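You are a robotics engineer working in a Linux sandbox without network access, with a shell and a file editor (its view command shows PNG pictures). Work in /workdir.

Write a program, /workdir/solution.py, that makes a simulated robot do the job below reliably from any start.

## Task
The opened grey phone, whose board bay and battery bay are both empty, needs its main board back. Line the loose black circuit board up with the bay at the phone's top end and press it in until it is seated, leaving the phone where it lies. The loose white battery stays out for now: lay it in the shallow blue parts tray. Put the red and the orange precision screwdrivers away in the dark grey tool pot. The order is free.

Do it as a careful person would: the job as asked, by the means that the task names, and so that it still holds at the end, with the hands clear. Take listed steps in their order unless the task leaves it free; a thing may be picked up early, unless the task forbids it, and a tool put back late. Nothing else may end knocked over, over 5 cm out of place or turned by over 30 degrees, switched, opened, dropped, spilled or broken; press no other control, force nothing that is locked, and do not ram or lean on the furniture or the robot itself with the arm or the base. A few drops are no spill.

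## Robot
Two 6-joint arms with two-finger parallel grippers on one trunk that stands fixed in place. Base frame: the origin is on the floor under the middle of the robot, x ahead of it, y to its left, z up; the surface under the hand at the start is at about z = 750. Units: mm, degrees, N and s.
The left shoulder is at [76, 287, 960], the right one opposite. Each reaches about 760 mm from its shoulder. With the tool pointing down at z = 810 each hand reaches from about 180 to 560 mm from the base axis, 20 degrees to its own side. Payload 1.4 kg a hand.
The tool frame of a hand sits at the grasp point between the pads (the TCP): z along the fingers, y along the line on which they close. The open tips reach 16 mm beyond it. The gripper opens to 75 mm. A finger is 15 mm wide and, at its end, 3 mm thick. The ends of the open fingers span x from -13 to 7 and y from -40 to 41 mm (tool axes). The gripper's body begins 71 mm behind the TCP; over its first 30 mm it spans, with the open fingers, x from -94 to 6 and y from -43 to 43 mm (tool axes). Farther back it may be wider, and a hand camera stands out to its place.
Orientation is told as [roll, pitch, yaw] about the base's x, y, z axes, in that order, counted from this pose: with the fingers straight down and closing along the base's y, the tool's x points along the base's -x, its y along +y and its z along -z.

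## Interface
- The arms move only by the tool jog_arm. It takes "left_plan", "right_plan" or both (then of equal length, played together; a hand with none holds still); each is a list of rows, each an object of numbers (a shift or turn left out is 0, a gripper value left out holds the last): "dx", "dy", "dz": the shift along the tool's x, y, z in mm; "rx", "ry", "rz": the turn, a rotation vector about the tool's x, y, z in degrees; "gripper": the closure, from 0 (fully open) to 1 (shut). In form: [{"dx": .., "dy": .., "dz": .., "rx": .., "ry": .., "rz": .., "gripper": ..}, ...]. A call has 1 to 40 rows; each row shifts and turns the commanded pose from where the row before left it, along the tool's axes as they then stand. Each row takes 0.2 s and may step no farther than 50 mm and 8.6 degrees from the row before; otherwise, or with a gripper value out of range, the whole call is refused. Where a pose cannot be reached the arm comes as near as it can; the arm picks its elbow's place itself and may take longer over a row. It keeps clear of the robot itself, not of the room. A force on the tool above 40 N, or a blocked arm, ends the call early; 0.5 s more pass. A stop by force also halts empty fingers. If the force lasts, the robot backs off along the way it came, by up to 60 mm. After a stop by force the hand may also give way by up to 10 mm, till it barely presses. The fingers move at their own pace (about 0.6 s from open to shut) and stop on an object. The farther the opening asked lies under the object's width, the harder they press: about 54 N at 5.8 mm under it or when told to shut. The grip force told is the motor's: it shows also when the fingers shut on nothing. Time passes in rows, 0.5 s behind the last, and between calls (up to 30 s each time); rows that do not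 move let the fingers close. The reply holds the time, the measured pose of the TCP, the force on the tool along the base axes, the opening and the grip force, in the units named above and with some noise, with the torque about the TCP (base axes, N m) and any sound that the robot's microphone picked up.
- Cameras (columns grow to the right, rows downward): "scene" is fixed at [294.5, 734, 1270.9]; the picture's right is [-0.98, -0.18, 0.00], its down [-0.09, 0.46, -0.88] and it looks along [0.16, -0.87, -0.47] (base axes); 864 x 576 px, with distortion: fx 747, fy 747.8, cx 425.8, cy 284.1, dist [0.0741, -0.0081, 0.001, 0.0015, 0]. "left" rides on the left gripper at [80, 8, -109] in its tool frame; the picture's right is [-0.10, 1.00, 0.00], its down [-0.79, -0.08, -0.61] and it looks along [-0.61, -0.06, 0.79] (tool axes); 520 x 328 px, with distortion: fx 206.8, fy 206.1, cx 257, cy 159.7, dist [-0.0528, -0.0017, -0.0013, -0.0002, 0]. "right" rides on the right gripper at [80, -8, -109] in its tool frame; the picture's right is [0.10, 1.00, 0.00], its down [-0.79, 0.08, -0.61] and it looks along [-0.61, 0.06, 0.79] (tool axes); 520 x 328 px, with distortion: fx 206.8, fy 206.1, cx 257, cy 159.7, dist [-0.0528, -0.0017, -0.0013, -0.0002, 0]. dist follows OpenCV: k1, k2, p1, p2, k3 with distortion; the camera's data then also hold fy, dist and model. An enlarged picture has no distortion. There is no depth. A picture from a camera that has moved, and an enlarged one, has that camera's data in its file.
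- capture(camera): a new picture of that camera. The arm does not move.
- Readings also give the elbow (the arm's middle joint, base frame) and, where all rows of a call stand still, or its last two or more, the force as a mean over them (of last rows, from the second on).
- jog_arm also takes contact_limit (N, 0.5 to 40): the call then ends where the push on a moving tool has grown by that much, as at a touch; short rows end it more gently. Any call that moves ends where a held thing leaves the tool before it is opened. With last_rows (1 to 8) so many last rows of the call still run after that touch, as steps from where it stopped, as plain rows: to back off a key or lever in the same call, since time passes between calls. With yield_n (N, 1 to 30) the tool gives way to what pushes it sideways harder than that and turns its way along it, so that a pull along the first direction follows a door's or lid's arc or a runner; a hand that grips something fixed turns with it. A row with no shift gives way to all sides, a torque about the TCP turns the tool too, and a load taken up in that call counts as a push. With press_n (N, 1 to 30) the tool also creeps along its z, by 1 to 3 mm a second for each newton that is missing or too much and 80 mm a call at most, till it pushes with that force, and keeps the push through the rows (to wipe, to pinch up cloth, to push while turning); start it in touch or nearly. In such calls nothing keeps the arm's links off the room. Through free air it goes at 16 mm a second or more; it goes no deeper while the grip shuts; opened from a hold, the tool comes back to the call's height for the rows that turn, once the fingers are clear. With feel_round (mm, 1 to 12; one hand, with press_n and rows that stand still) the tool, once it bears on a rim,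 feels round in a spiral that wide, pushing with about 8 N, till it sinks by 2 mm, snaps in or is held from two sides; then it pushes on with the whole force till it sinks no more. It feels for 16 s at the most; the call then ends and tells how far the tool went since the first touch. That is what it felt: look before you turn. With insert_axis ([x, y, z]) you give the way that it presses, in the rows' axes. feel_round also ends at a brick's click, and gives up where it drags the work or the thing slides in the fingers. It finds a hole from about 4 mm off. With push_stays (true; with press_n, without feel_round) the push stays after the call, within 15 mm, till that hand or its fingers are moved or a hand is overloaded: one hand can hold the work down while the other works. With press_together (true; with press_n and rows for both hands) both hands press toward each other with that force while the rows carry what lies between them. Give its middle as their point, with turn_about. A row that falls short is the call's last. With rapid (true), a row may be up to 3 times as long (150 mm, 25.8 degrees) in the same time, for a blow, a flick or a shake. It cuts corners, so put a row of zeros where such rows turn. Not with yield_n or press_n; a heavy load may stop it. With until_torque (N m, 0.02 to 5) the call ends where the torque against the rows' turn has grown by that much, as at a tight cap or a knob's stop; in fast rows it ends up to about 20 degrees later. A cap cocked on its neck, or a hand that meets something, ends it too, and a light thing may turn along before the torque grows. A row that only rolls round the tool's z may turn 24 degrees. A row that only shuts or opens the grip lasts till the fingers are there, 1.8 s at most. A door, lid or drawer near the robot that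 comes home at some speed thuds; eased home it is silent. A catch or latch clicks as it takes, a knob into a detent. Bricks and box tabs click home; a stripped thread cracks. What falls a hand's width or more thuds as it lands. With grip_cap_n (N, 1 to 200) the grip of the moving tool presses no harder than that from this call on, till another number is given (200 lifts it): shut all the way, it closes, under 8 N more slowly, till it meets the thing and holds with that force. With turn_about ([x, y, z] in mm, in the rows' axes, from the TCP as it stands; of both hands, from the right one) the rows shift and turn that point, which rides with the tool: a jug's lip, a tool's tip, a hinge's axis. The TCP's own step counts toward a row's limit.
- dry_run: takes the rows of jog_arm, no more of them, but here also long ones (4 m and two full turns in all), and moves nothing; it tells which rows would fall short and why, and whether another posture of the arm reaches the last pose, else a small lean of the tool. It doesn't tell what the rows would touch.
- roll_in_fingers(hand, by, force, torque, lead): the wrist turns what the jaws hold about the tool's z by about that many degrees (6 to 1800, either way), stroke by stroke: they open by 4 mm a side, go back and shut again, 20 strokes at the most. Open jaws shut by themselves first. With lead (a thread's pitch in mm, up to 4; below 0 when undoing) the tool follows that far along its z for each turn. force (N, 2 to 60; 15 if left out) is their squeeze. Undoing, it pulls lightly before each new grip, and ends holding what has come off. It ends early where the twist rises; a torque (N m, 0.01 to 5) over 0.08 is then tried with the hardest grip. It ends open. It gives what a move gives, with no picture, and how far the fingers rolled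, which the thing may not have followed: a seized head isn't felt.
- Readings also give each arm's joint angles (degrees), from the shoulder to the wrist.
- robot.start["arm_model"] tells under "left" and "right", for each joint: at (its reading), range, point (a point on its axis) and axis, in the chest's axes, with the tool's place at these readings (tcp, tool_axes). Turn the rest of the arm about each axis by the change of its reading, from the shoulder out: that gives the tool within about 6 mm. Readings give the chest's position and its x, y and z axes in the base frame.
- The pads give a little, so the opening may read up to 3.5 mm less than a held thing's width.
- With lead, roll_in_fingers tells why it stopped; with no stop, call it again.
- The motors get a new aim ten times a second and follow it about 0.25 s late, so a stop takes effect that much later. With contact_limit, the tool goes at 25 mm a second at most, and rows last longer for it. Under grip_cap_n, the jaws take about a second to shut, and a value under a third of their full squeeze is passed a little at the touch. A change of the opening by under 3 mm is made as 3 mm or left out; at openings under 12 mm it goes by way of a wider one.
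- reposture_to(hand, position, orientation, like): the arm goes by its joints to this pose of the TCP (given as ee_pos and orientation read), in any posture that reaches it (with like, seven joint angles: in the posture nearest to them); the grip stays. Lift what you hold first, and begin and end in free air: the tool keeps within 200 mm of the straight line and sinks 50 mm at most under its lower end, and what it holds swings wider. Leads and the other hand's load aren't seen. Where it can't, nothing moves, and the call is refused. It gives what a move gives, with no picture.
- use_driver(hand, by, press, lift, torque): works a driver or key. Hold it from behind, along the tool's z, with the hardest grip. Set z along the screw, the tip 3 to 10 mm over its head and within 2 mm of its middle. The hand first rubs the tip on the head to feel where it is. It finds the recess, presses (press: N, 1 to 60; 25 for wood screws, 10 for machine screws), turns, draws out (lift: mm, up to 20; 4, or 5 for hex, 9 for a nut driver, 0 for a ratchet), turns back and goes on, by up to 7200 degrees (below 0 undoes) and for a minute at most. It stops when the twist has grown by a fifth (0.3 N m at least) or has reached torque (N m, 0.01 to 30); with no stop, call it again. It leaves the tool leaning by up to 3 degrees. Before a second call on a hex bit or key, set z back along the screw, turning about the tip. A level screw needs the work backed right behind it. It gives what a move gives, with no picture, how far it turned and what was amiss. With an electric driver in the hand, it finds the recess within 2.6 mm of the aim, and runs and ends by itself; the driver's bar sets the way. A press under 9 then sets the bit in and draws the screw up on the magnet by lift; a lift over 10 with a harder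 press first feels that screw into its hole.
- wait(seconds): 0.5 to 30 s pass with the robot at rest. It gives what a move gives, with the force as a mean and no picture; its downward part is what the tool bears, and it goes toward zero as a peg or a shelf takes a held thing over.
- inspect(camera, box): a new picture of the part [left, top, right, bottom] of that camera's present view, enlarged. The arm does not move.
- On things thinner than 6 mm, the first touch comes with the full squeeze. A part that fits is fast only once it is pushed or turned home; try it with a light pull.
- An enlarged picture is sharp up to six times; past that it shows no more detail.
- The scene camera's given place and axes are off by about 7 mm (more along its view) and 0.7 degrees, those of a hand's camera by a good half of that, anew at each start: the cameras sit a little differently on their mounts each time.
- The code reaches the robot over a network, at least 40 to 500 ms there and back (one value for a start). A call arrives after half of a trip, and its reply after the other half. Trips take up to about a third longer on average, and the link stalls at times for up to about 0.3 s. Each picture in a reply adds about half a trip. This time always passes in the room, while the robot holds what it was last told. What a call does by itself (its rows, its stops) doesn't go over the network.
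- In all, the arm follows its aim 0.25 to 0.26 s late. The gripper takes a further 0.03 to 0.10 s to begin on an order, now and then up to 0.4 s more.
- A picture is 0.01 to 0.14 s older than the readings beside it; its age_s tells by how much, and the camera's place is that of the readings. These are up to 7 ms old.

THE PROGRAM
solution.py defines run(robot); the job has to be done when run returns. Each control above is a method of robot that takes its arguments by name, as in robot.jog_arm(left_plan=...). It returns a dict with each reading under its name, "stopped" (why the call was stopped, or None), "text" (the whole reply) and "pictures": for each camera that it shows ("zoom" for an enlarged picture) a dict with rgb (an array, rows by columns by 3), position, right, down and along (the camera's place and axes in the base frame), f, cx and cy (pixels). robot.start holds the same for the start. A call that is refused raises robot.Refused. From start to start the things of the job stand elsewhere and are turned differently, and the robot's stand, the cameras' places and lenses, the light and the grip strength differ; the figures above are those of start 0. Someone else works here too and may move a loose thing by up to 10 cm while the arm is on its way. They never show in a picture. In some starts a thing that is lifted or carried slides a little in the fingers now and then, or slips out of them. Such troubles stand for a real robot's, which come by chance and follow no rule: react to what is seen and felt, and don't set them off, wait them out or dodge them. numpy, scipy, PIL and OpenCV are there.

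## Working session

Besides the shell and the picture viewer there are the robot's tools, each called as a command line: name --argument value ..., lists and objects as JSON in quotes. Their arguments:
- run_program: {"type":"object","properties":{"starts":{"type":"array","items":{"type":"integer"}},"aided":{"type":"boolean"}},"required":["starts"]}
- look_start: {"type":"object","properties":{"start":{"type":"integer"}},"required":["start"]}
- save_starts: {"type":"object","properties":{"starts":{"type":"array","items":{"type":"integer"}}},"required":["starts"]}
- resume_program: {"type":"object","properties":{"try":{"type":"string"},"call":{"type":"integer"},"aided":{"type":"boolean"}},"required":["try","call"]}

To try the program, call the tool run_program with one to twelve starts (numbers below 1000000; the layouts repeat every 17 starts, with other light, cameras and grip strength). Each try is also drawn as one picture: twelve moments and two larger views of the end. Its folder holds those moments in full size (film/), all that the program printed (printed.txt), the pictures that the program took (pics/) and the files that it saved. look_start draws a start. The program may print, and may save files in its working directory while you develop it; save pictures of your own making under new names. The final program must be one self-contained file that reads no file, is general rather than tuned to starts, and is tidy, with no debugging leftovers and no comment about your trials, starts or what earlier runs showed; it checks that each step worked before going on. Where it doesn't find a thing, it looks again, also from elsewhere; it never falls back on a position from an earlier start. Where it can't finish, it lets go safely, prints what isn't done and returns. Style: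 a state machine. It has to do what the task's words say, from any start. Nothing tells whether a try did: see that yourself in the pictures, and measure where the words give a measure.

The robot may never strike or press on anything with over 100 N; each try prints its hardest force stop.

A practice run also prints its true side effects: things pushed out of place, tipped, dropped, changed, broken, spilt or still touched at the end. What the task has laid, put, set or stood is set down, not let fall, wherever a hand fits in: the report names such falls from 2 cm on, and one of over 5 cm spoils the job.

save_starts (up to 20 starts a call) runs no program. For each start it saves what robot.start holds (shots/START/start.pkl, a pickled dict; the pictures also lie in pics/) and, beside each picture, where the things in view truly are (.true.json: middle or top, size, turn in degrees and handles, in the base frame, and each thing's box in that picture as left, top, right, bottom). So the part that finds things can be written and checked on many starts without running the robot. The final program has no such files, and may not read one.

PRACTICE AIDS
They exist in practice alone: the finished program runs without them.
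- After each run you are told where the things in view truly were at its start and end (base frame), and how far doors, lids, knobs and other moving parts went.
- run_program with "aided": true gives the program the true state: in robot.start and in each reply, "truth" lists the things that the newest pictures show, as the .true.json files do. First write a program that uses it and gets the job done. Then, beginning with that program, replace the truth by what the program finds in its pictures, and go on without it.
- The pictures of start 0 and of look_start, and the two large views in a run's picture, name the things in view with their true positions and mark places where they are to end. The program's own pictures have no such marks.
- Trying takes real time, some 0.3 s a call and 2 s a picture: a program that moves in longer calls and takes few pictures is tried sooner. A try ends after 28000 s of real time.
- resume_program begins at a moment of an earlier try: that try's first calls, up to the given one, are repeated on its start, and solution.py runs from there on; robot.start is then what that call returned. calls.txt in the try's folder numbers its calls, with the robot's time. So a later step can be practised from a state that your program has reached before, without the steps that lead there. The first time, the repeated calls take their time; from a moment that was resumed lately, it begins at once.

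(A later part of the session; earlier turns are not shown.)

```bash
cd /workdir; cat dev/src/50_plan.py
```

```text
# ---------------------------------------------------------------- planning

HOMES = {BOARD: PHONE, RED: POT, ORANGE: POT, BATTERY: TRAY}
HOVER = 42.0
WAIST = 23.0
HARDEST_PUSH = 37


@dataclass
class Grasp:
    """A pinch from above, with the fingertips round the point (along, across, up) of the part."""
    cost: float
    along: float
    yaw: float
    lean: float
    roll: float
    width: float
    opening: float
    across: float = 0.0
    up: float = 0.0

    def tool(self, pose, height=0.0):
        """The tool's pose for the part at this pose."""
        toe = TIP + (0.45 * min(self.lean, 12), 0, 0)
        pivot = pose @ rigid((self.along, self.across, self.up + height + 4.5), (0, 0, self.yaw))
        return pivot @ rigid(turn=(self.roll, 0, 0)) @ rigid((0, 0, -4.5)) @ pointing(lean=self.lean) @ rigid(-toe)


def grasps(part):
    """The ways to take a part, best first. A screwdriver goes into the pot tip first, held at its
    waist; the other grasps serve to lay it elsewhere. The board is taken by its edges, or else by
    its camera block."""
    if part in DRIVERS:
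        places = ((0, WAIST, 180, 7), (0.2, 44, 0, 7), (0.4, WAIST, 0, 7), (0.4, 44, 180, 7),
                  (4, 57, 180, 7), (4, 14, 0, 7), (7, 86, 180, 3))
        found = [Grasp(cost + lean / 10 + (roll / 10) ** 2, along, yaw, lean, roll, width, 26 - abs(roll) / 4)
                 for cost, along, yaw, width in places
                 for lean in (0, 7, 14, 22, 30, 38) for roll in (0, -8, 8, -15, 15, -20, 20, -25, 25)]
    else:
        edges = {BOARD: ((0, 0, 64.5), (0.5, 180, 64.5), (2, 90, 44), (2, 270, 44)),
                 BATTERY: ((0, 90, 61.5), (0, 270, 61.5))}[part]
        block = ((2.7, 0, 18), (2.7, 180, 18), (4.2, 90, 9.5), (4.2, 270, 9.5)) * (part is BOARD)
        found = [Grasp(cost, 0, yaw, 0, 0, width, min(width + 14, WIDEST)) for cost, yaw, width in edges]
        found += [Grasp(cost, 12.45, yaw, 0, 0, width, width + 10, 17.55, 2.0) for cost, yaw, width in block]
        found = [replace(grasp, cost=grasp.cost + lean / 10, lean=lean)
                 for grasp in found for lean in (0, 7, 14, 20, 26)]
    return sorted(found, key=lambda grasp: grasp.cost)


def without(things, *parts):
    return {part: pose for part, pose in things.items() if part not in parts}


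def over(base, part, pose, things):
    """Whether the middle of a part at this pose is over another thing."""
    return base in things and base.distance(things[base], [part.centre(pose)])[0] == 0


def fits(tool, opening, things):
    """Whether the hand has room at this pose."""
    tips, body = (apply(tool, points) for points in hand_points(opening))
    tall = {part: pose for part, pose in things.items() if part.top > 50}
    return (room(tips, things) > 1.5 and room(tips, tall) > 12 and room(body, things) > 12
            and body[:, 2].min() > TABLE + 12 and off_trunk(tool))


def workable(arm, grasp, pose, things):
    """Whether the arm can take or lay a part at this pose."""
    tool = grasp.tool(pose)
    return fits(tool, grasp.opening, things) and arm.reaches(raised(tool, HOVER), tool)


def view_of(arm, point, things, load, leans, distances=(210, 280, 360), yaw=None):
    """A tool pose from which the camera sees this point clear of the fingers and their load."""
    straight = heading(point - arm.shoulder)
    asides = (0.33, -0.33) if len(load) else (0,)
    options = itertools.product(distances, (0, 25, -25), leans, asides)
    for distance, turn, lean, aside in sorted(options, key=lambda way: way[0] / 16 + abs(way[1]) / 6 + way[2]):
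        turned = pointing((straight if yaw is None else yaw) + turn, lean)
        tool = rigid(point - distance * apply(turned, (-0.3, aside, 0.93))) @ turned @ rigid(-arm.mount[:3, 3])
        points = apply(tool, np.vstack([*hand_points(arm.width), load]))
        if fits(tool, arm.width, things) and room(points, things) > 20 and arm.reaches(tool):
            return tool
    raise Setback("there is no place to look from")


def into_pot(arm, held, things, aside=0.0):
    """Three tool poses that take a screwdriver, `held` in the tool's frame, from over the pot down
    to its floor, or None. The driver slants so that the hand stays over the rim."""
    low, high = sorted(apply(held, [(0, 0, 4.5), (102, 0, 4.5)]), key=lambda end: -end[0])
    held_lean = heading((low[0] - high[0], high[2] - low[2]))
    pot, others = things[POT], without(things, POT, POTTED)
    hand = np.vstack(hand_points(18))
    options = []
    for turn, slope in itertools.product((0, 12, -12, 24, -24, 36, -36, 50, -50), (60, 66, 72)):
        yaw = heading(pot[:3, 3] - arm.shoulder) + turn
        back = (102 - WAIST) * np.cos(np.radians(slope)) / 2 + 2

        def tool(back, height):
            return (lying(*pot[:2, 3], yaw) @ rigid((-back, aside, height)) @ pointing(lean=held_lean + slope)
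                    @ rigid(-low))

        drop = next((drop for drop in range(4, 30)
                     if room(apply(tool(back, POT_FLOOR + drop), hand), {POT: pot}) > 3), None)
        if drop is not None:
            poses = [tool(11, POT.top + 32), tool(11, POT.top - 25), tool(back, POT_FLOOR + drop)]
            spare = min(room(apply(pose, hand), {p: at for p, at in others.items() if p.top > 50}) for pose in poses)
            if fits(poses[-1], 18, others):
                cost = abs(turn) / 25 + abs(slope - 65) / 10 + max(drop - 12, 0) / 4 + max(45 - spare, 0) / 8
                options.append((cost, poses))
    return next((poses for _, poses in sorted(options, key=lambda option: option[0]) if arm.reaches(*poses)), None)


def into_tray(arm, grasp, things):
    """The battery's pose in the tray that suits this grasp, or None."""
    poses = [things[TRAY] @ rigid((0, 0, TRAY_FLOOR), (0, 0, yaw)) for yaw in (90, 270)]
    poses.sort(key=lambda pose: grasp.tool(pose)[:3, 0] @ arm.outward(pose))
    return next((pose for pose in poses if workable(arm, grasp, pose, without(things, BATTERY, TRAY))), None)


def fingertips_at(point, yaw, lean):
    """The tool's pose with the shut fingertips on a point."""
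    return Grasp(0, 0, yaw, lean, 0, 0, 0).tool(rigid(point))


def onto_board(arm, things):
    """A tool pose for the shut fingertips on the board in its bay that bears a hard push."""
    point, others = np.r_[things[BOARD][:2, 3], TABLE + 7.5], without(things, BOARD, PHONE)
    for turn, lean in itertools.product((0, 35, -35, 70, -70), (0, 7, 14, -8, 20, 26)):
        tool = fingertips_at(point, heading(arm.pose[:3, 1]) - 90 + turn, lean)
        if fits(raised(tool, 4), 0, others) and arm.reaches(raised(tool, 20), tool):
            if off_trunk(arm.pose_at(arm.leading(arm.joints_for(tool, arm.seed), (0, 0, -HARDEST_PUSH)))):
                return tool
    raise Setback("the board can't be pressed")


def deliverable(arm, part, grasp, things):
    """Whether the arm can take the part to its home in this grasp, with some reach to spare."""
    home = HOMES[part]
    things = {**without(things, part), home: rigid(10 * arm.outward(things[home])) @ things[home]}
    if part is BOARD:
        return workable(arm, grasp, raised(things[PHONE], PHONE.top), without(things, PHONE))
    if part is BATTERY:
        return into_tray(arm, grasp, things) is not None
    return grasp.along == WAIST and grasp.yaw == 180 and grasp.lean < 15 and (
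        into_pot(arm, inv(replace(grasp, roll=0).tool(np.eye(4))), things) is not None)


@dataclass
class Plan:
    """Which arm takes a part and how; with `stop`, it lays it there to be taken anew."""
    arm: Arm
    grasp: Grasp
    stop: np.ndarray = None


def surroundings(part, things):
    """The things round a part. For one that may lie on the phone or in the tray, the phone is left
    out and the tray is hollow."""
    if not propped(things[part]):
        return without(things, part)
    return {TRAY_WALL if other is TRAY else other: pose for other, pose in without(things, part, PHONE).items()}


def homeward_plans(arms, part, things):
    """The plans by which the part could be taken home, wherever it lay; best first."""
    arms = sorted(arms, key=lambda arm: sum(norm(things[p][:3, 3] - arm.shoulder) for p in (part, HOMES[part])))
    plans, known = [], {}
    for grasp, arm in itertools.product(grasps(part), arms):
        key = (arm, grasp.along, grasp.yaw, grasp.lean)
        if key not in known:
            known[key] = deliverable(arm, part, grasp, things)
        if known[key]:
            plans.append(Plan(arm, grasp))
    return plans


def workable_plans(plans, pose, things, dearest=np.inf):
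    return (plan for plan in plans if plan.grasp.cost <= dearest and workable(plan.arm, plan.grasp, pose, things))


def taking_plans(plans, part, things):
    """The plans that suit the part where it lies. The edges of a propped board give no sure hold."""
    plans = [plan for plan in plans if plan.grasp.up or not (part is BOARD and propped(things[part]))]
    return workable_plans(plans, things[part], surroundings(part, things))


def inland(point, table):
    """How far a point lies within the points `table`, which are known to be on the table."""
    return cv2.pointPolygonTest(cv2.convexHull(np.array(table, np.float32)), tuple(map(float, point[:2])), True)


def free_places(part, things, table, near):
    """Poses for the part on bare table near a point."""
    grid = itertools.product(*(np.arange(low, high, 25) for low, high in zip(np.min(table, 0), np.max(table, 0))))
    spots = [spot for spot in grid if inland(spot, table) > 25]
    options = [(norm(spot - near[:2]) + abs(turn), spot, turn)
               for spot in spots for turn in (0, 30, -30, 60, -60, 90, -90, 120, -120, 150, -150)]
    for _, spot, turn in sorted(options):
        pose = lying(*spot, yaw_of(things[part]) + turn) @ rigid((*-part.middle, 0))
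        if room(apply(pose, part.border()), without(things, part)) > 25:
            yield pose


def staged_plan(arms, part, things, table, homeward):
    """A plan that lays the part where one of the `homeward` plans suits it well."""
    others = without(things, part)
    takes = (Plan(arm, grasp) for grasp, arm in itertools.product(grasps(part), arms))
    takes = list(itertools.islice(taking_plans(takes, part, things), 24))
    if not (takes and homeward):
        return None
    near = homeward[0].arm.shoulder + 410 * homeward[0].arm.outward(things[part])
    for stop in itertools.islice(free_places(part, things, table, near), 400):
        easy = workable_plans(homeward, stop, others, homeward[0].grasp.cost + 0.1)
        if any(has_leeway(plan, stop, others) for plan in easy):
            for take in takes:
                if workable(take.arm, replace(take.grasp, roll=0), stop, others):
                    return replace(take, stop=stop)
    return None


def has_leeway(plan, pose, things):
    """Whether the plan still works for the part a little turned either way."""
    return all(workable(plan.arm, plan.grasp, pose @ rigid(turn=(0, 0, turn)), things) for turn in (-10, 10))


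def make_plan(arms, part, things, table):
    homeward = homeward_plans(arms, part, things)
    direct = next(taking_plans(homeward, part, things), None)
    if direct and (direct.grasp.cost < 3.8 or part not in DRIVERS):
        return direct
    return staged_plan(arms, part, things, table, homeward) or direct


def freeing_shifts(arm, part, things, table):
    """Level shifts that bring a part into the arm's easy reach and away from other things, best first."""
    options = []
    for length, turn in itertools.product((30, 60), range(0, 360, 20)):
        shift = apply(rigid(turn=(0, 0, turn)), length * arm.outward(things[part]))
        pose = rigid(shift) @ things[part]
        spare = room(apply(pose, part.border()) * (1, 1, 0), without(things, part))
        if spare > 4 and inland(part.centre(pose), table) > 0:
            options.append((abs(norm((part.centre(pose) - arm.shoulder)[:2]) - 400) + 3 * max(25 - spare, 0), shift))
    return [shift for _, shift in sorted(options, key=lambda option: option[0])]


def drag_plan(arm, part, things, table):
    """A freeing shift by which the shut fingertips can take a part along, and the tool's pose at
    the start: on top of a flat part, or on the table behind a screwdriver."""
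    pose, others = things[part], without(things, part)
    for shift in freeing_shifts(arm, part, things, table)[:12]:
        across = pose[:3, 1] @ shift / norm(shift)
        if part not in DRIVERS:
            points = [part.centre(pose)]
        else:
            points = [apply(pose, (x, -17 * np.sign(across), 0)) for x in (45, 20, 70, 5, 90) if abs(across) > 0.5]
            shift = shift * (1 + 10 / norm(shift))
        for point, turn, lean in itertools.product(points, (0, 40, -40), range(0, 43, 7)):
            tool = fingertips_at(point, heading(arm.outward(pose)) + turn, lean)
            way = [raised(rigid(share * shift) @ tool, 0 if part in DRIVERS else 10) for share in (0, 0.5, 1)]
            if all(fits(stop, 0, others) for stop in way) and arm.reaches(raised(tool, 25), tool, way[-1]):
                return shift, tool
    raise Setback(f"the {part.name} can't be reached")
```

```bash
cd /workdir; sed -n 1,330p dev/src/60_job.py
```

```text
# ---------------------------------------------------------------- the job

VIEWS = [(side, rigid(place) @ pointing(yaw, lean)) for side, place, yaw, lean in (
    ("left", (290, 150, 1000), 0, 5), ("right", (290, -150, 1000), 0, 5),
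    ("left", (380, 200, 1030), 0, 39), ("right", (390, -150, 1030), 0, 30),
    ("left", (420, 30, 980), -15, 17), ("right", (420, -20, 1000), 30, 28),
    ("left", (330, 330, 1020), 10, 18), ("right", (340, -330, 980), -10, 10))]
PARKED = {side: rigid((210, 520 * sign, 1010)) @ pointing(60 * sign, 12) for side, sign in zip(SIDES, (1, -1))}
BAY_FRAME = np.array([(x, y, 3) for x in (-70, 30) for y in (-42, 42)])
TILES = [np.array([(left, 0.05), (left + 0.45, 0.5)]) for left in (0.275, 0, 0.55)]
NOTHING = np.zeros((0, 3))
SQUEEZE = {BOARD: 22.0, BATTERY: 25.0, RED: 45.0, ORANGE: 45.0}
TASKS = {BOARD: "the main board is not seated in the phone", RED: "the red screwdriver is not in the pot",
         ORANGE: "the orange screwdriver is not in the pot", BATTERY: "the battery is not in the tray"}
FARTHEST = 900.0
TRIES = 7


class Job:
    """The state machine. Each state is a method that returns the next; a Setback leads to `recover`."""

    def __init__(self, robot):
        self.robot, self.troubles = robot, (Setback, robot.Refused, np.linalg.LinAlgError, cv2.error)
        self.arms = {side: Arm(robot, side) for side in SIDES}
        self.where, self.table = {}, []
        self.done, self.tries, self.rounds = set(), Counter(), Counter()
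        self.arm = self.arms["left"]
        self.part = self.plan = self.held = self.origin = None
        self.scene = Picture(robot.start["pictures"]["scene"])
        self.pot_in_scene, self.bottle_seen_from = None, np.inf

    def run(self):
        state = self.survey
        while state:
            try:
                state = state()
            except self.troubles as trouble:
                print(f"{state.__name__}: {trouble}")
                state = self.choose if state == self.recover else self.recover
        print("; ".join(task for part, task in TASKS.items() if part not in self.done) or "all is done")

    def again(self, step, limit):
        """Counts a step's rounds within the present try."""
        self.rounds[step] += 1
        if self.rounds[step] > limit:
            raise Setback(f"too many rounds of {step}")

    def complete(self, finding):
        print(f"the {self.part.name} {finding}")
        self.done.add(self.part)
        return self.choose

    # ------------------------------------------------------------ moving

    def things(self):
        """What the hands must keep clear of."""
        return self.where if self.held is None else without(self.where, self.part)

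    def load(self):
        if self.held is None:
            return NOTHING
        return apply(self.held, np.vstack([self.part.border(), self.part.block()]))

    def park(self, arm):
        if norm(arm.pose[:3, 3] - PARKED[arm.side][:3, 3]) > 30:
            arm.travel(PARKED[arm.side], self.where, NOTHING)

    def go(self, arm, pose):
        """Takes one arm to a pose, with the other out of its way."""
        if self.pot_in_scene is None:
            self.watch_pot()
        for other in self.arms.values():
            if other is not arm:
                self.park(other)
        self.arm = arm
        arm.travel(pose, self.things(), self.load())
        self.check_hold()
        self.watch_pot()

    def rise(self, height):
        """Lifts the hand straight up, drawing it in where its reach ends."""
        arm = self.arm
        for inward in (0, 0.2, 0.5):
            goal = rigid(height * ((0, 0, 1) - inward * arm.outward(arm.pose))) @ arm.pose
            if arm.joints_for(goal, arm.joints, 1.0) is not None:
                break
        arm.move(goal)
        arm.restate()

    def touch_down(self, pose):
        """Lowers the tool to a pose at which something bears it, and leans on that lightly."""
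        self.arm.move(raised(pose, -1.5), pace=4)
        self.arm.follow([self.arm.joints], (0, 0, -3))

    def lift_off(self, height):
        """Takes the fingertips off what they push on, and opens them."""
        self.arm.relax()
        self.rise(height)
        self.arm.grip(WIDEST)

    def holding(self):
        return self.held is not None and abs(self.arm.width - self.plan.grasp.width) < 4

    def check_hold(self):
        if self.held is not None and not self.holding():
            raise Setback(f"the {self.part.name} is not in the fingers")

    def release(self, spare):
        self.held, self.arm.astray = None, True
        self.arm.grip(max(self.arm.width + spare, 15))

    def lay(self, pose):
        """Sets the held part down at a pose and lifts the hand off it."""
        tool = replace(self.plan.grasp, roll=0).tool(pose) if self.part in DRIVERS else pose @ inv(self.held)
        self.arm.settle(raised(tool, 22), level=1.5, height=4)
        self.check_hold()
        self.touch_down(tool)
        self.arm.relax()
        self.release(7)
        self.where[self.part] = pose
        self.rise(HOVER)

    # ------------------------------------------------------------ looking

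    def picture(self, points=None):
        return self.arm.picture(points).covered_by(apply(self.arm.pose, self.load()))

    def note(self, part, pose):
        if part is POT and (POT not in self.where or gap(pose, self.where[POT]) > 35):
            self.pot_in_scene = None
        self.where[part] = pose
        if part is POT and POTTED in self.where:
            self.where[POTTED] = pose
        self.table.extend(apply(pose, part.corners())[:, :2])

    def footing(self, part, pose):
        """How high the phone or the tray holds the part off the table."""
        return max([height for base, height in ((PHONE, PHONE.top), (TRAY, TRAY_FLOOR))
                    if part in HOMES and over(base, part, pose, self.where)], default=0.0)

    def sight(self, part, guess, radius=25.0, new=False):
        """Looks closely for a part near `guess` and notes its pose; tells whether it is there."""
        centre = part.centre(guess)
        doubt = 0.07 * norm(centre - (self.arm.pose @ self.arm.mount)[:3, 3])
        extent = np.diag([part.radius + radius / 2] * 2 + [doubt + 25 * (part is POT)])
        picture = self.picture(centre + np.vstack([extent, -extent]))
        for guest in (BOARD, BATTERY):
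            if part in (PHONE, TRAY) and guest in self.things():
                picture = picture.covered_by(apply(self.where[guest], guest.block()))
        for score, pose in match(part, self.past_pot(part, picture), centre[:2], radius, 0.6 * part.grain, part.YAWS):
            pose = self.refine(part, picture, pose, guess) if score > (part.NEW if new else part.KNOWN) else None
            if pose is not None:
                self.note(part, pose)
                return True
        return False

    def refine(self, part, picture, flat, guess):
        """The exact pose of a part that seems to lie flat on the table here, or None."""
        footing = self.footing(part, flat)
        if part in DRIVERS:
            pose = trace(part, picture, raised(flat, footing))
            return pose if pose is None else right_way_round(part, picture, pose, guess)
        touched = [other for other, pose in without(self.where, part).items()
                   if part in HOMES and room(apply(flat, part.border()), {other: pose}) < 3]
        pose = find_propped(part, picture, flat) if touched else None
        off_table = pose is not None and (tilt_of(pose) > 4.5 or pose[2, 3] > TABLE + 4.5)
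        if footing or off_table and (PHONE in touched or TRAY in touched):
            return pose
        level = self.arm.measure(part, picture, on_rim(picture, flat) if part is POT else flat, part.SUPPORT)
        return pose if level is None else level

    def past_pot(self, part, picture):
        """The picture without the pot and what may stand in it, for a screwdriver sought on the table."""
        if part not in DRIVERS or POT not in self.where:
            return picture
        return picture.covered_by(apply(self.where[POT], POT.rings(0, POTTED.top)))

    def scan(self, part, picture, middle, radius):
        """Seeks a part in a whole view and sights the likeliest places; tells whether it is found."""
        found = match(part, self.past_pot(part, picture), middle, radius, max(part.grain, 2.0), part.YAWS, 3)
        return any(self.sight(part, guess, 15, new=True) for score, guess in found
                   if score > part.LIKELY and PEDESTAL_FRONT < part.centre(guess)[0] < FARTHEST)

    def confirm(self, part, radius=25.0):
        """Sights a part where it was seen last, or else round about; if it is gone, it is forgotten."""
        last = self.where[part]
        if not (self.sight(part, last, radius) or self.scan(part, self.picture(), part.centre(last)[:2], 130)):
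            del self.where[part]
            raise Setback(f"the {part.name} is not where it was")

    def spot_bottle(self, picture):
        """Notes the bottle where this picture shows it from nearer than any before."""
        pose = find_bottle(picture)
        if pose is not None and gap(pose, picture.pose) < max(self.bottle_seen_from, 400):
            self.where[BOTTLE], self.bottle_seen_from = pose, gap(pose, picture.pose)

    def watch_pot(self):
        """The pot is tall enough to be in the hands' way, so the fixed camera tells if it is moved."""
        if POT not in self.where:
            return
        before = self.pot_in_scene
        near = self.where[POT] if before is None else before
        box = self.scene.box(self.scene.project(apply(near, POT.corners(110, POT.top))))
        pose = find_pot(Picture(self.robot.inspect(camera="scene", box=box)["pictures"]["zoom"]), near)
        if pose is not None:
            if before is not None and gap(pose, before) > 18:
                self.note(POT, rigid((pose - before)[:3, 3]) @ self.where[POT])
            self.pot_in_scene = pose

    def take_post(self, side, view):
        """Brings an arm to a view, with open fingers whose place its camera knows."""
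        arm = self.arms[side]
        self.go(arm, view)
        if arm.width < WIDEST - 2:
            arm.grip(WIDEST)
        if not arm.knows_fingers:
            arm.find_fingers()

    def search(self, wanted, views):
        """Looks from one place after another till these things are found."""
        for side, view in views:
            missing = [part for part in wanted if part not in self.where]
            if not missing:
                return
            if not self.arms[side].reaches(view):
                continue
            self.take_post(side, view)
            picture = self.arm.picture()
            middle = picture.on_level(picture.centre * (1, 0.6), 0)[0, :2]
            for part in missing:
                self.scan(part, self.arm.develop(picture), middle, 300)
            self.spot_bottle(picture)
            for tile in TILES:
                if POT in wanted and POT not in self.where:
                    self.scan(POT, self.arm.enlarged(tile * picture.size), middle, 350)

    def nearer_arm(self, part):
        return min(self.arms.values(), key=lambda arm: norm(part.centre(self.where[part]) - arm.shoulder))

    def look_at(self, point, **options):
        self.go(self.arm, view_of(self.arm, point, self.things(), self.load(), **options))

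    def look_over(self, part, distances):
        """Confirms a part from above, with the nearer arm."""
        self.arm = self.nearer_arm(part)
        self.look_at(part.centre(self.where[part]), leans=(0, 7, 14, 26, 38), distances=distances)
        self.arm.grip(WIDEST)
        self.confirm(part, 40)

    def look_in_hand(self):
        """Measures how the part lies in the fingers."""
        arm, part = self.arm, self.part
        self.check_hold()
        guess = arm.pose @ self.held
        picture = arm.picture(apply(guess, part.corners(12)))
        if part in DRIVERS:
            pose = trace(part, picture, guess)
        else:
            pose = pinpoint(part, picture, [guess], 14, (-6, -3, 0, 3, 6), (3, 3, 3, 5, 5, 3), 0.58)
        if pose is not None:
            self.held = inv(arm.pose) @ pose
        return pose is not None

    def look_at_bay(self, guess):
        """Measures the phone and the board over it; returns the board's pose in the phone's frame."""
        arm = self.arm
        picture = arm.picture(apply(self.where[PHONE], np.vstack([BAY_FRAME, apply(guess, BOARD.corners(8))])))
        cover = apply(self.where[PHONE] @ guess, BOARD.block())
        phone = arm.measure(PHONE, picture.covered_by(cover), self.where[PHONE], 0.8, (2, 2, 0.7))
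        if phone is not None:
            self.where[PHONE] = phone
        yaws = range(-12, 13, 3)
        board = pinpoint(BOARD, arm.develop(picture), [self.where[PHONE] @ guess], 14, yaws, [3] * 6, 0.45)
        if board is None:
            raise Setback("the board is not seen over its bay")
        return inv(self.where[PHONE]) @ board

    # ------------------------------------------------------------ states: finding and taking

    def survey(self):
        self.spot_bottle(self.scene)
        self.search((PHONE, BOARD, BATTERY, TRAY, RED, ORANGE, POT), VIEWS[:4])
        for side, view in VIEWS[:2]:
            if not self.arms[side].knows_fingers:
                self.take_post(side, view)
                for part in (PHONE, BATTERY):
                    if part in self.where:
                        self.sight(part, self.where[part], 45)
        if BOTTLE in self.where and self.bottle_seen_from > 380:
            self.arm = self.nearer_arm(BOTTLE)
            self.look_at(BOTTLE.centre(self.where[BOTTLE]), distances=(400, 470), leans=(35, 45))
            self.spot_bottle(self.picture())
        return self.choose

    def choose(self):
        """Starts a try at the open task that has had the fewest."""
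        self.held = None
        self.rounds.clear()
        open_tasks = [part for part in HOMES
                      if part not in self.done and self.tries[part] < TRIES and not self.pinned(part)]
        if not open_tasks:
            return self.finish
        self.part = min(open_tasks, key=lambda part: self.tries[part] // 3)
        self.tries[self.part] += 1
        return self.locate

    def pinned(self, part):
        """Whether a screwdriver lies on the part."""
        return part in self.where and part not in DRIVERS and any(
            part.distance(self.where[part], apply(self.where[driver], driver.border())).min() == 0
            for driver in DRIVERS if driver in self.where)

    def locate(self):
        part, home = self.part, HOMES[self.part]
        self.search((home, part), VIEWS)
        if home is POT and POT in self.where and part not in self.where:
            self.arm = self.nearer_arm(POT)
            return self.check_pot
        for thing in (home, part):
            if thing not in self.where:
                self.tries[part] += 2
                raise Setback(f"the {thing.name} is not to be seen")
        return self.approach

    def approach(self):
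        """Goes over the part and makes sure that the grasp still suits it."""
        self.again("approaching", 8)
        part, pose = self.part, self.where[self.part]
        if part not in DRIVERS and gap(pose, self.where[HOMES[part]]) < 25 and not self.rounds["checking"]:
            return self.visit_home
```

```bash
cd /workdir; sed -n 331,610p dev/src/60_job.py
```

```text
        self.plan = make_plan(self.arms.values(), part, self.where, self.table)
        if self.plan is None:
            return self.fetch
        arm, grasp = self.plan.arm, self.plan.grasp
        self.go(arm, grasp.tool(pose, HOVER))
        arm.grip(WIDEST)
        self.confirm(part, 35)
        return self.take if self.suits(25) else self.approach

    def visit_home(self):
        """Has a part checked that was found at its home."""
        part = self.part
        self.look_over(part, (170, 210, 280))
        self.sight(HOMES[part], self.where[HOMES[part]])
        return self.check_bay if part is BOARD else self.check_tray

    def suits(self, leeway):
        """Whether the hand is nearly over its grasp, gets there and has room there."""
        arm, grasp = self.plan.arm, self.plan.grasp
        tool = grasp.tool(self.where[self.part])
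        close = gap(tool, arm.pose) < leeway and norm(turn_of(inv(tool) @ arm.pose)) < 15
        reached = all(arm.joints_for(raised(tool, height), arm.joints, 1.0) is not None for height in (20, 0))
        return close and reached and fits(tool, grasp.opening, surroundings(self.part, self.where))

    def take(self):
        arm, grasp, part = self.arm, self.plan.grasp, self.part
        if part in DRIVERS:
            arm.grip(grasp.opening)
        arm.move(grasp.tool(self.where[part], 20))
        self.confirm(part, 15)
        if arm.width > grasp.opening + 4:
            arm.grip(grasp.opening)
        if not self.suits(12):
            self.rise(25)
            return self.approach
        self.origin = self.where[part]
        arm.settle(grasp.tool(self.origin, 14 if part in DRIVERS else 9), tries=4)
        if propped(self.origin) and part is not BOARD:
            arm.move(grasp.tool(self.origin, 1), pace=3)
            arm.settle(grasp.tool(self.origin, 1), level=2, height=0.8, turn=2, tries=3)
        else:
            self.touch_down(grasp.tool(self.origin))
        height = grasp.tool(self.origin)[2, 3]
        if part in DRIVERS and abs(arm.pose[2, 3] - height) > 3.5 and not self.rounds["feeling"]:
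            self.again("feeling", 1)
            arm.learn_height(height)
            self.rise(20)
            return self.take
        if grasp.roll:
            arm.grip(13)
            arm.follow([arm.joints], (0, 0, -4))
        arm.grip(0, SQUEEZE[part])
        self.held = inv(grasp.tool(np.eye(4)))
        self.check_hold()
        self.rise(HOVER - 10)
        self.look_in_hand()
        if self.plan.stop is not None:
            return self.lay_nearer
        return {PHONE: self.line_up, TRAY: self.lay_in_tray, POT: self.stand_in_pot}[HOMES[part]]

    def lay_nearer(self):
        grasp, stop = replace(self.plan.grasp, roll=0), self.plan.stop
        self.go(self.arm, grasp.tool(stop, HOVER))
        if not fits(grasp.tool(stop), grasp.opening, self.things()):
            raise Setback("the place is no longer free")
        self.lay(stop)
        self.confirm(self.part)
        return self.approach

    def fetch(self):
        """Drags a part that no grasp suits to where it lies flat, free and nearer."""
        part, before = self.part, self.where[self.part]
        arm = self.nearer_arm(part)
        shift, tool = drag_plan(arm, part, self.where, self.table)
        self.go(arm, raised(tool, 25))
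        self.confirm(part, 35)
        moved = part.centre(self.where[part]) - part.centre(before)
        if norm(moved) > 25:
            return self.approach
        tool = rigid(moved) @ tool
        arm.grip(0)
        arm.settle(raised(tool, 12), level=2)
        self.touch_down(tool)
        arm.drag(shift, 2 if part in DRIVERS else 7)
        self.lift_off(HOVER)
        self.where[part] = rigid(shift) @ self.where[part]
        self.confirm(part, 65)
        return self.approach

    # ------------------------------------------------------------ states: the board

    def line_up(self):
        """Brings the board just over its bay and lets it in."""
        arm = self.arm

        def tool(height):
            return raised(self.where[PHONE], height) @ inv(self.held)

        beyond = rigid(-32 * tool(0)[:3, 0] * (1, 1, 0)) @ tool(32)
        self.go(arm, beyond if arm.reaches(beyond) and fits(beyond, arm.width, self.things()) else tool(45))
        self.confirm(PHONE, 35)
        arm.move(tool(24))
        for height in (24, 9.5, 9, 9, 9, 9):
            if height < 24:
                arm.move(tool(height), pace=5)
                arm.settle(tool(height), level=0.5, height=1.2, turn=0.6, tries=10)
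            self.check_hold()
            board = self.look_at_bay(inv(self.where[PHONE]) @ arm.pose @ self.held)
            self.held = inv(arm.pose) @ self.where[PHONE] @ board
            if norm(board[:2, 3]) < 0.8 and board[2, 3] < 11 and norm(turn_of(board)) < 1.5:
                break
        self.release(11)
        self.where[BOARD] = raised(self.where[PHONE], BAY_FLOOR)
        self.rounds["pressing"] = 0
        self.rise(22)
        arm.grip(WIDEST)
        return self.check_bay

    def check_bay(self):
        """Has a board that lies in its bay pressed till it is seated; one on the rim is taken anew."""
        self.again("checking", 9)
        board = self.look_at_bay(inv(self.where[PHONE]) @ self.where[BOARD])
        self.where[BOARD] = self.where[PHONE] @ board
        miss, height, presses = norm(board[:2, 3]), board[2, 3], self.rounds["pressing"]
        snapped = any(arm.snapped for arm in self.arms.values())
        if snapped or presses > 1 and height < BAY_FLOOR:
            if miss > 4:
                raise Setback("the board is not seen in its bay")
            return self.complete("has snapped into its bay" if snapped else "is pressed down in its bay")
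        in_bay = miss < 2.2 and height < 7.2 and abs(yaw_of(board)) < 2
        return self.press if in_bay and presses < 2 else self.approach

    def press(self):
        """Pushes straight down with the shut fingertips, ever harder, till the board snaps home."""
        self.rounds["pressing"] += 1
        arm = self.arm
        tool = onto_board(arm, self.where)
        if gap(tool, arm.pose) > 30:
            self.go(arm, raised(tool, 25))
        arm.grip(0)
        arm.move(raised(tool, 10))
        arm.settle(raised(tool, 10), level=1.5, tries=3)
        self.touch_down(tool)
        touch = arm.joints
        for push in range(7, HARDEST_PUSH + 1, 3):
            if not (arm.snapped or arm.astray):
                arm.follow([touch] * 2, (0, 0, -push))
        self.lift_off(26)
        return self.check_bay

    # ------------------------------------------------------------ states: the battery

    def lay_in_tray(self):
        def goal():
            pose = into_tray(self.arm, self.plan.grasp, self.where)
            if pose is None:
                raise Setback("the tray is out of reach")
            return pose

        self.go(self.arm, raised(goal(), HOVER) @ inv(self.held))
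        self.confirm(TRAY)
        self.look_in_hand()
        self.lay(goal())
        return self.check_tray

    def check_tray(self):
        """The battery must lie flat within the tray's wall; else it is taken anew."""
        self.again("checking", 9)
        self.arm.grip(WIDEST)
        self.confirm(BATTERY, 35)
        self.sight(TRAY, self.where[TRAY], 15)
        corners = apply(inv(self.where[TRAY]) @ self.where[BATTERY], BATTERY.corners())
        if (np.abs(corners[:, :2]) > TRAY.half).any() or corners[:, 2].max() > 10:
            return self.approach
        return self.complete("lies flat in the tray")

    # ------------------------------------------------------------ states: the screwdrivers

    def stand_in_pot(self):
        arm = self.arm

        def poses():
            way = into_pot(arm, self.held, self.things(), 4 if POTTED in self.where else -4)
            if way is None:
                raise Setback("the pot is out of reach")
            return way

        self.look_at(POT.centre(self.where[POT]), yaw=heading(poses()[0][:3, 2]), leans=(25, 35, 45))
        self.confirm(POT, 50)
        self.look_in_hand()
        above, inside, down = poses()
        self.go(arm, above)
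        arm.settle(above, level=2, height=4, turn=2, tries=3)
        self.check_hold()
        arm.move(inside, pace=8)
        arm.move(down, pace=6)
        arm.settle(down, level=3, height=3, turn=3, tries=2)
        self.check_hold()
        if self.handle_shows():
            raise Setback(f"the {self.part.name} has missed the pot")
        self.release(9)
        del self.where[self.part]
        self.where[POTTED] = self.where[POT]
        arm.move(rigid((0, 0, 14)) @ arm.pose @ rigid((0, 0, -35)))
        arm.move(rigid((0, 0, 50)) @ arm.pose @ rigid((0, 0, -30)), pace=20)
        return self.check_pot

    def handle_shows(self):
        """Whether the lower end of the held screwdriver's handle is in view, not behind the pot's wall."""
        pose = self.arm.pose @ self.held
        x, _, handle, _ = strip(self.part, self.arm.picture(apply(pose, self.part.corners(12))), pose)
        return (handle[x > 50].sum(1) > 6).sum() > 14

    def check_pot(self):
        """The pot must stand with the screwdriver's colour in its mouth; else that is sought round it."""
        part = self.part
        self.arm.grip(WIDEST)
        for leans in ((15, 25, 35, 45), (35, 45)):
            self.look_at(POT.centre(self.where[POT]), leans=leans)
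            self.confirm(POT)
            if shows_in_pot(part, self.arm, self.where[POT]):
                self.where[POTTED] = self.where[POT]
                return self.complete("stands in the pot")
            if self.scan(part, self.picture(), self.where[POT][:2, 3], 130):
                return self.approach
        self.tries[part] += 1
        raise Setback(f"the {part.name} is not seen in the pot")

    # ------------------------------------------------------------ states: trouble and the end

    def recover(self):
        """Lays back what is still held, frees the hand and has the part sought anew."""
        arm, part = self.arm, self.part
        arm.astray = True
        try:
            if self.held is not None:
                arm.pinch(SQUEEZE[part])
                lost = arm.pose @ self.held
                self.where[part] = lying(*part.centre(lost)[:2], yaw_of(lost)) @ rigid((*-part.middle, 0))
            if self.held is not None and 1.5 < arm.width < self.plan.grasp.width + 4:
                self.plan.grasp = replace(self.plan.grasp, roll=0, width=arm.width)
                self.rise(100 if part in DRIVERS else 25)
                self.go(arm, self.plan.grasp.tool(self.origin, HOVER))
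                self.lay(self.origin)
        finally:
            if self.held is not None:
                self.release(8)
            if arm.pose[2, 3] < TABLE + 150:
                self.rise(50)
            arm.grip(WIDEST)
        if part in self.where:
            self.look_over(part, (280, 360))
        return self.choose

    def finish(self):
        for arm in self.arms.values():
            try:
                self.park(arm)
            except self.troubles as trouble:
                print(f"the {arm.side} arm stays where it is: {trouble}")


def shows_in_pot(driver, arm, pot):
    """Whether the screwdriver's colour is seen in or just over the pot's mouth."""
    mouth = apply(pot, np.vstack([POT.corners(-7, POT.top), POT.corners(0, POT.top + 25)]))
    picture = arm.picture(mouth)
    inside = picture.covered_by(mouth).hidden > picture.hidden
    colours = tones(cv2.GaussianBlur(picture.rgb, (0, 0), 1.5))[inside]
    hue = tones(driver.paint[tuple(driver.cell(np.array((45.0, 0.0))).astype(int))])[1:]
    along, across = colours[:, 1:] @ hue / norm(hue), colours[:, 1:] @ (hue[::-1] * (1, -1)) / norm(hue)
    return np.mean((along > 0.6 * norm(hue)) & (np.abs(across) < 0.3 * along)) > 0.003


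def run(robot):
    Job(robot).run()
```

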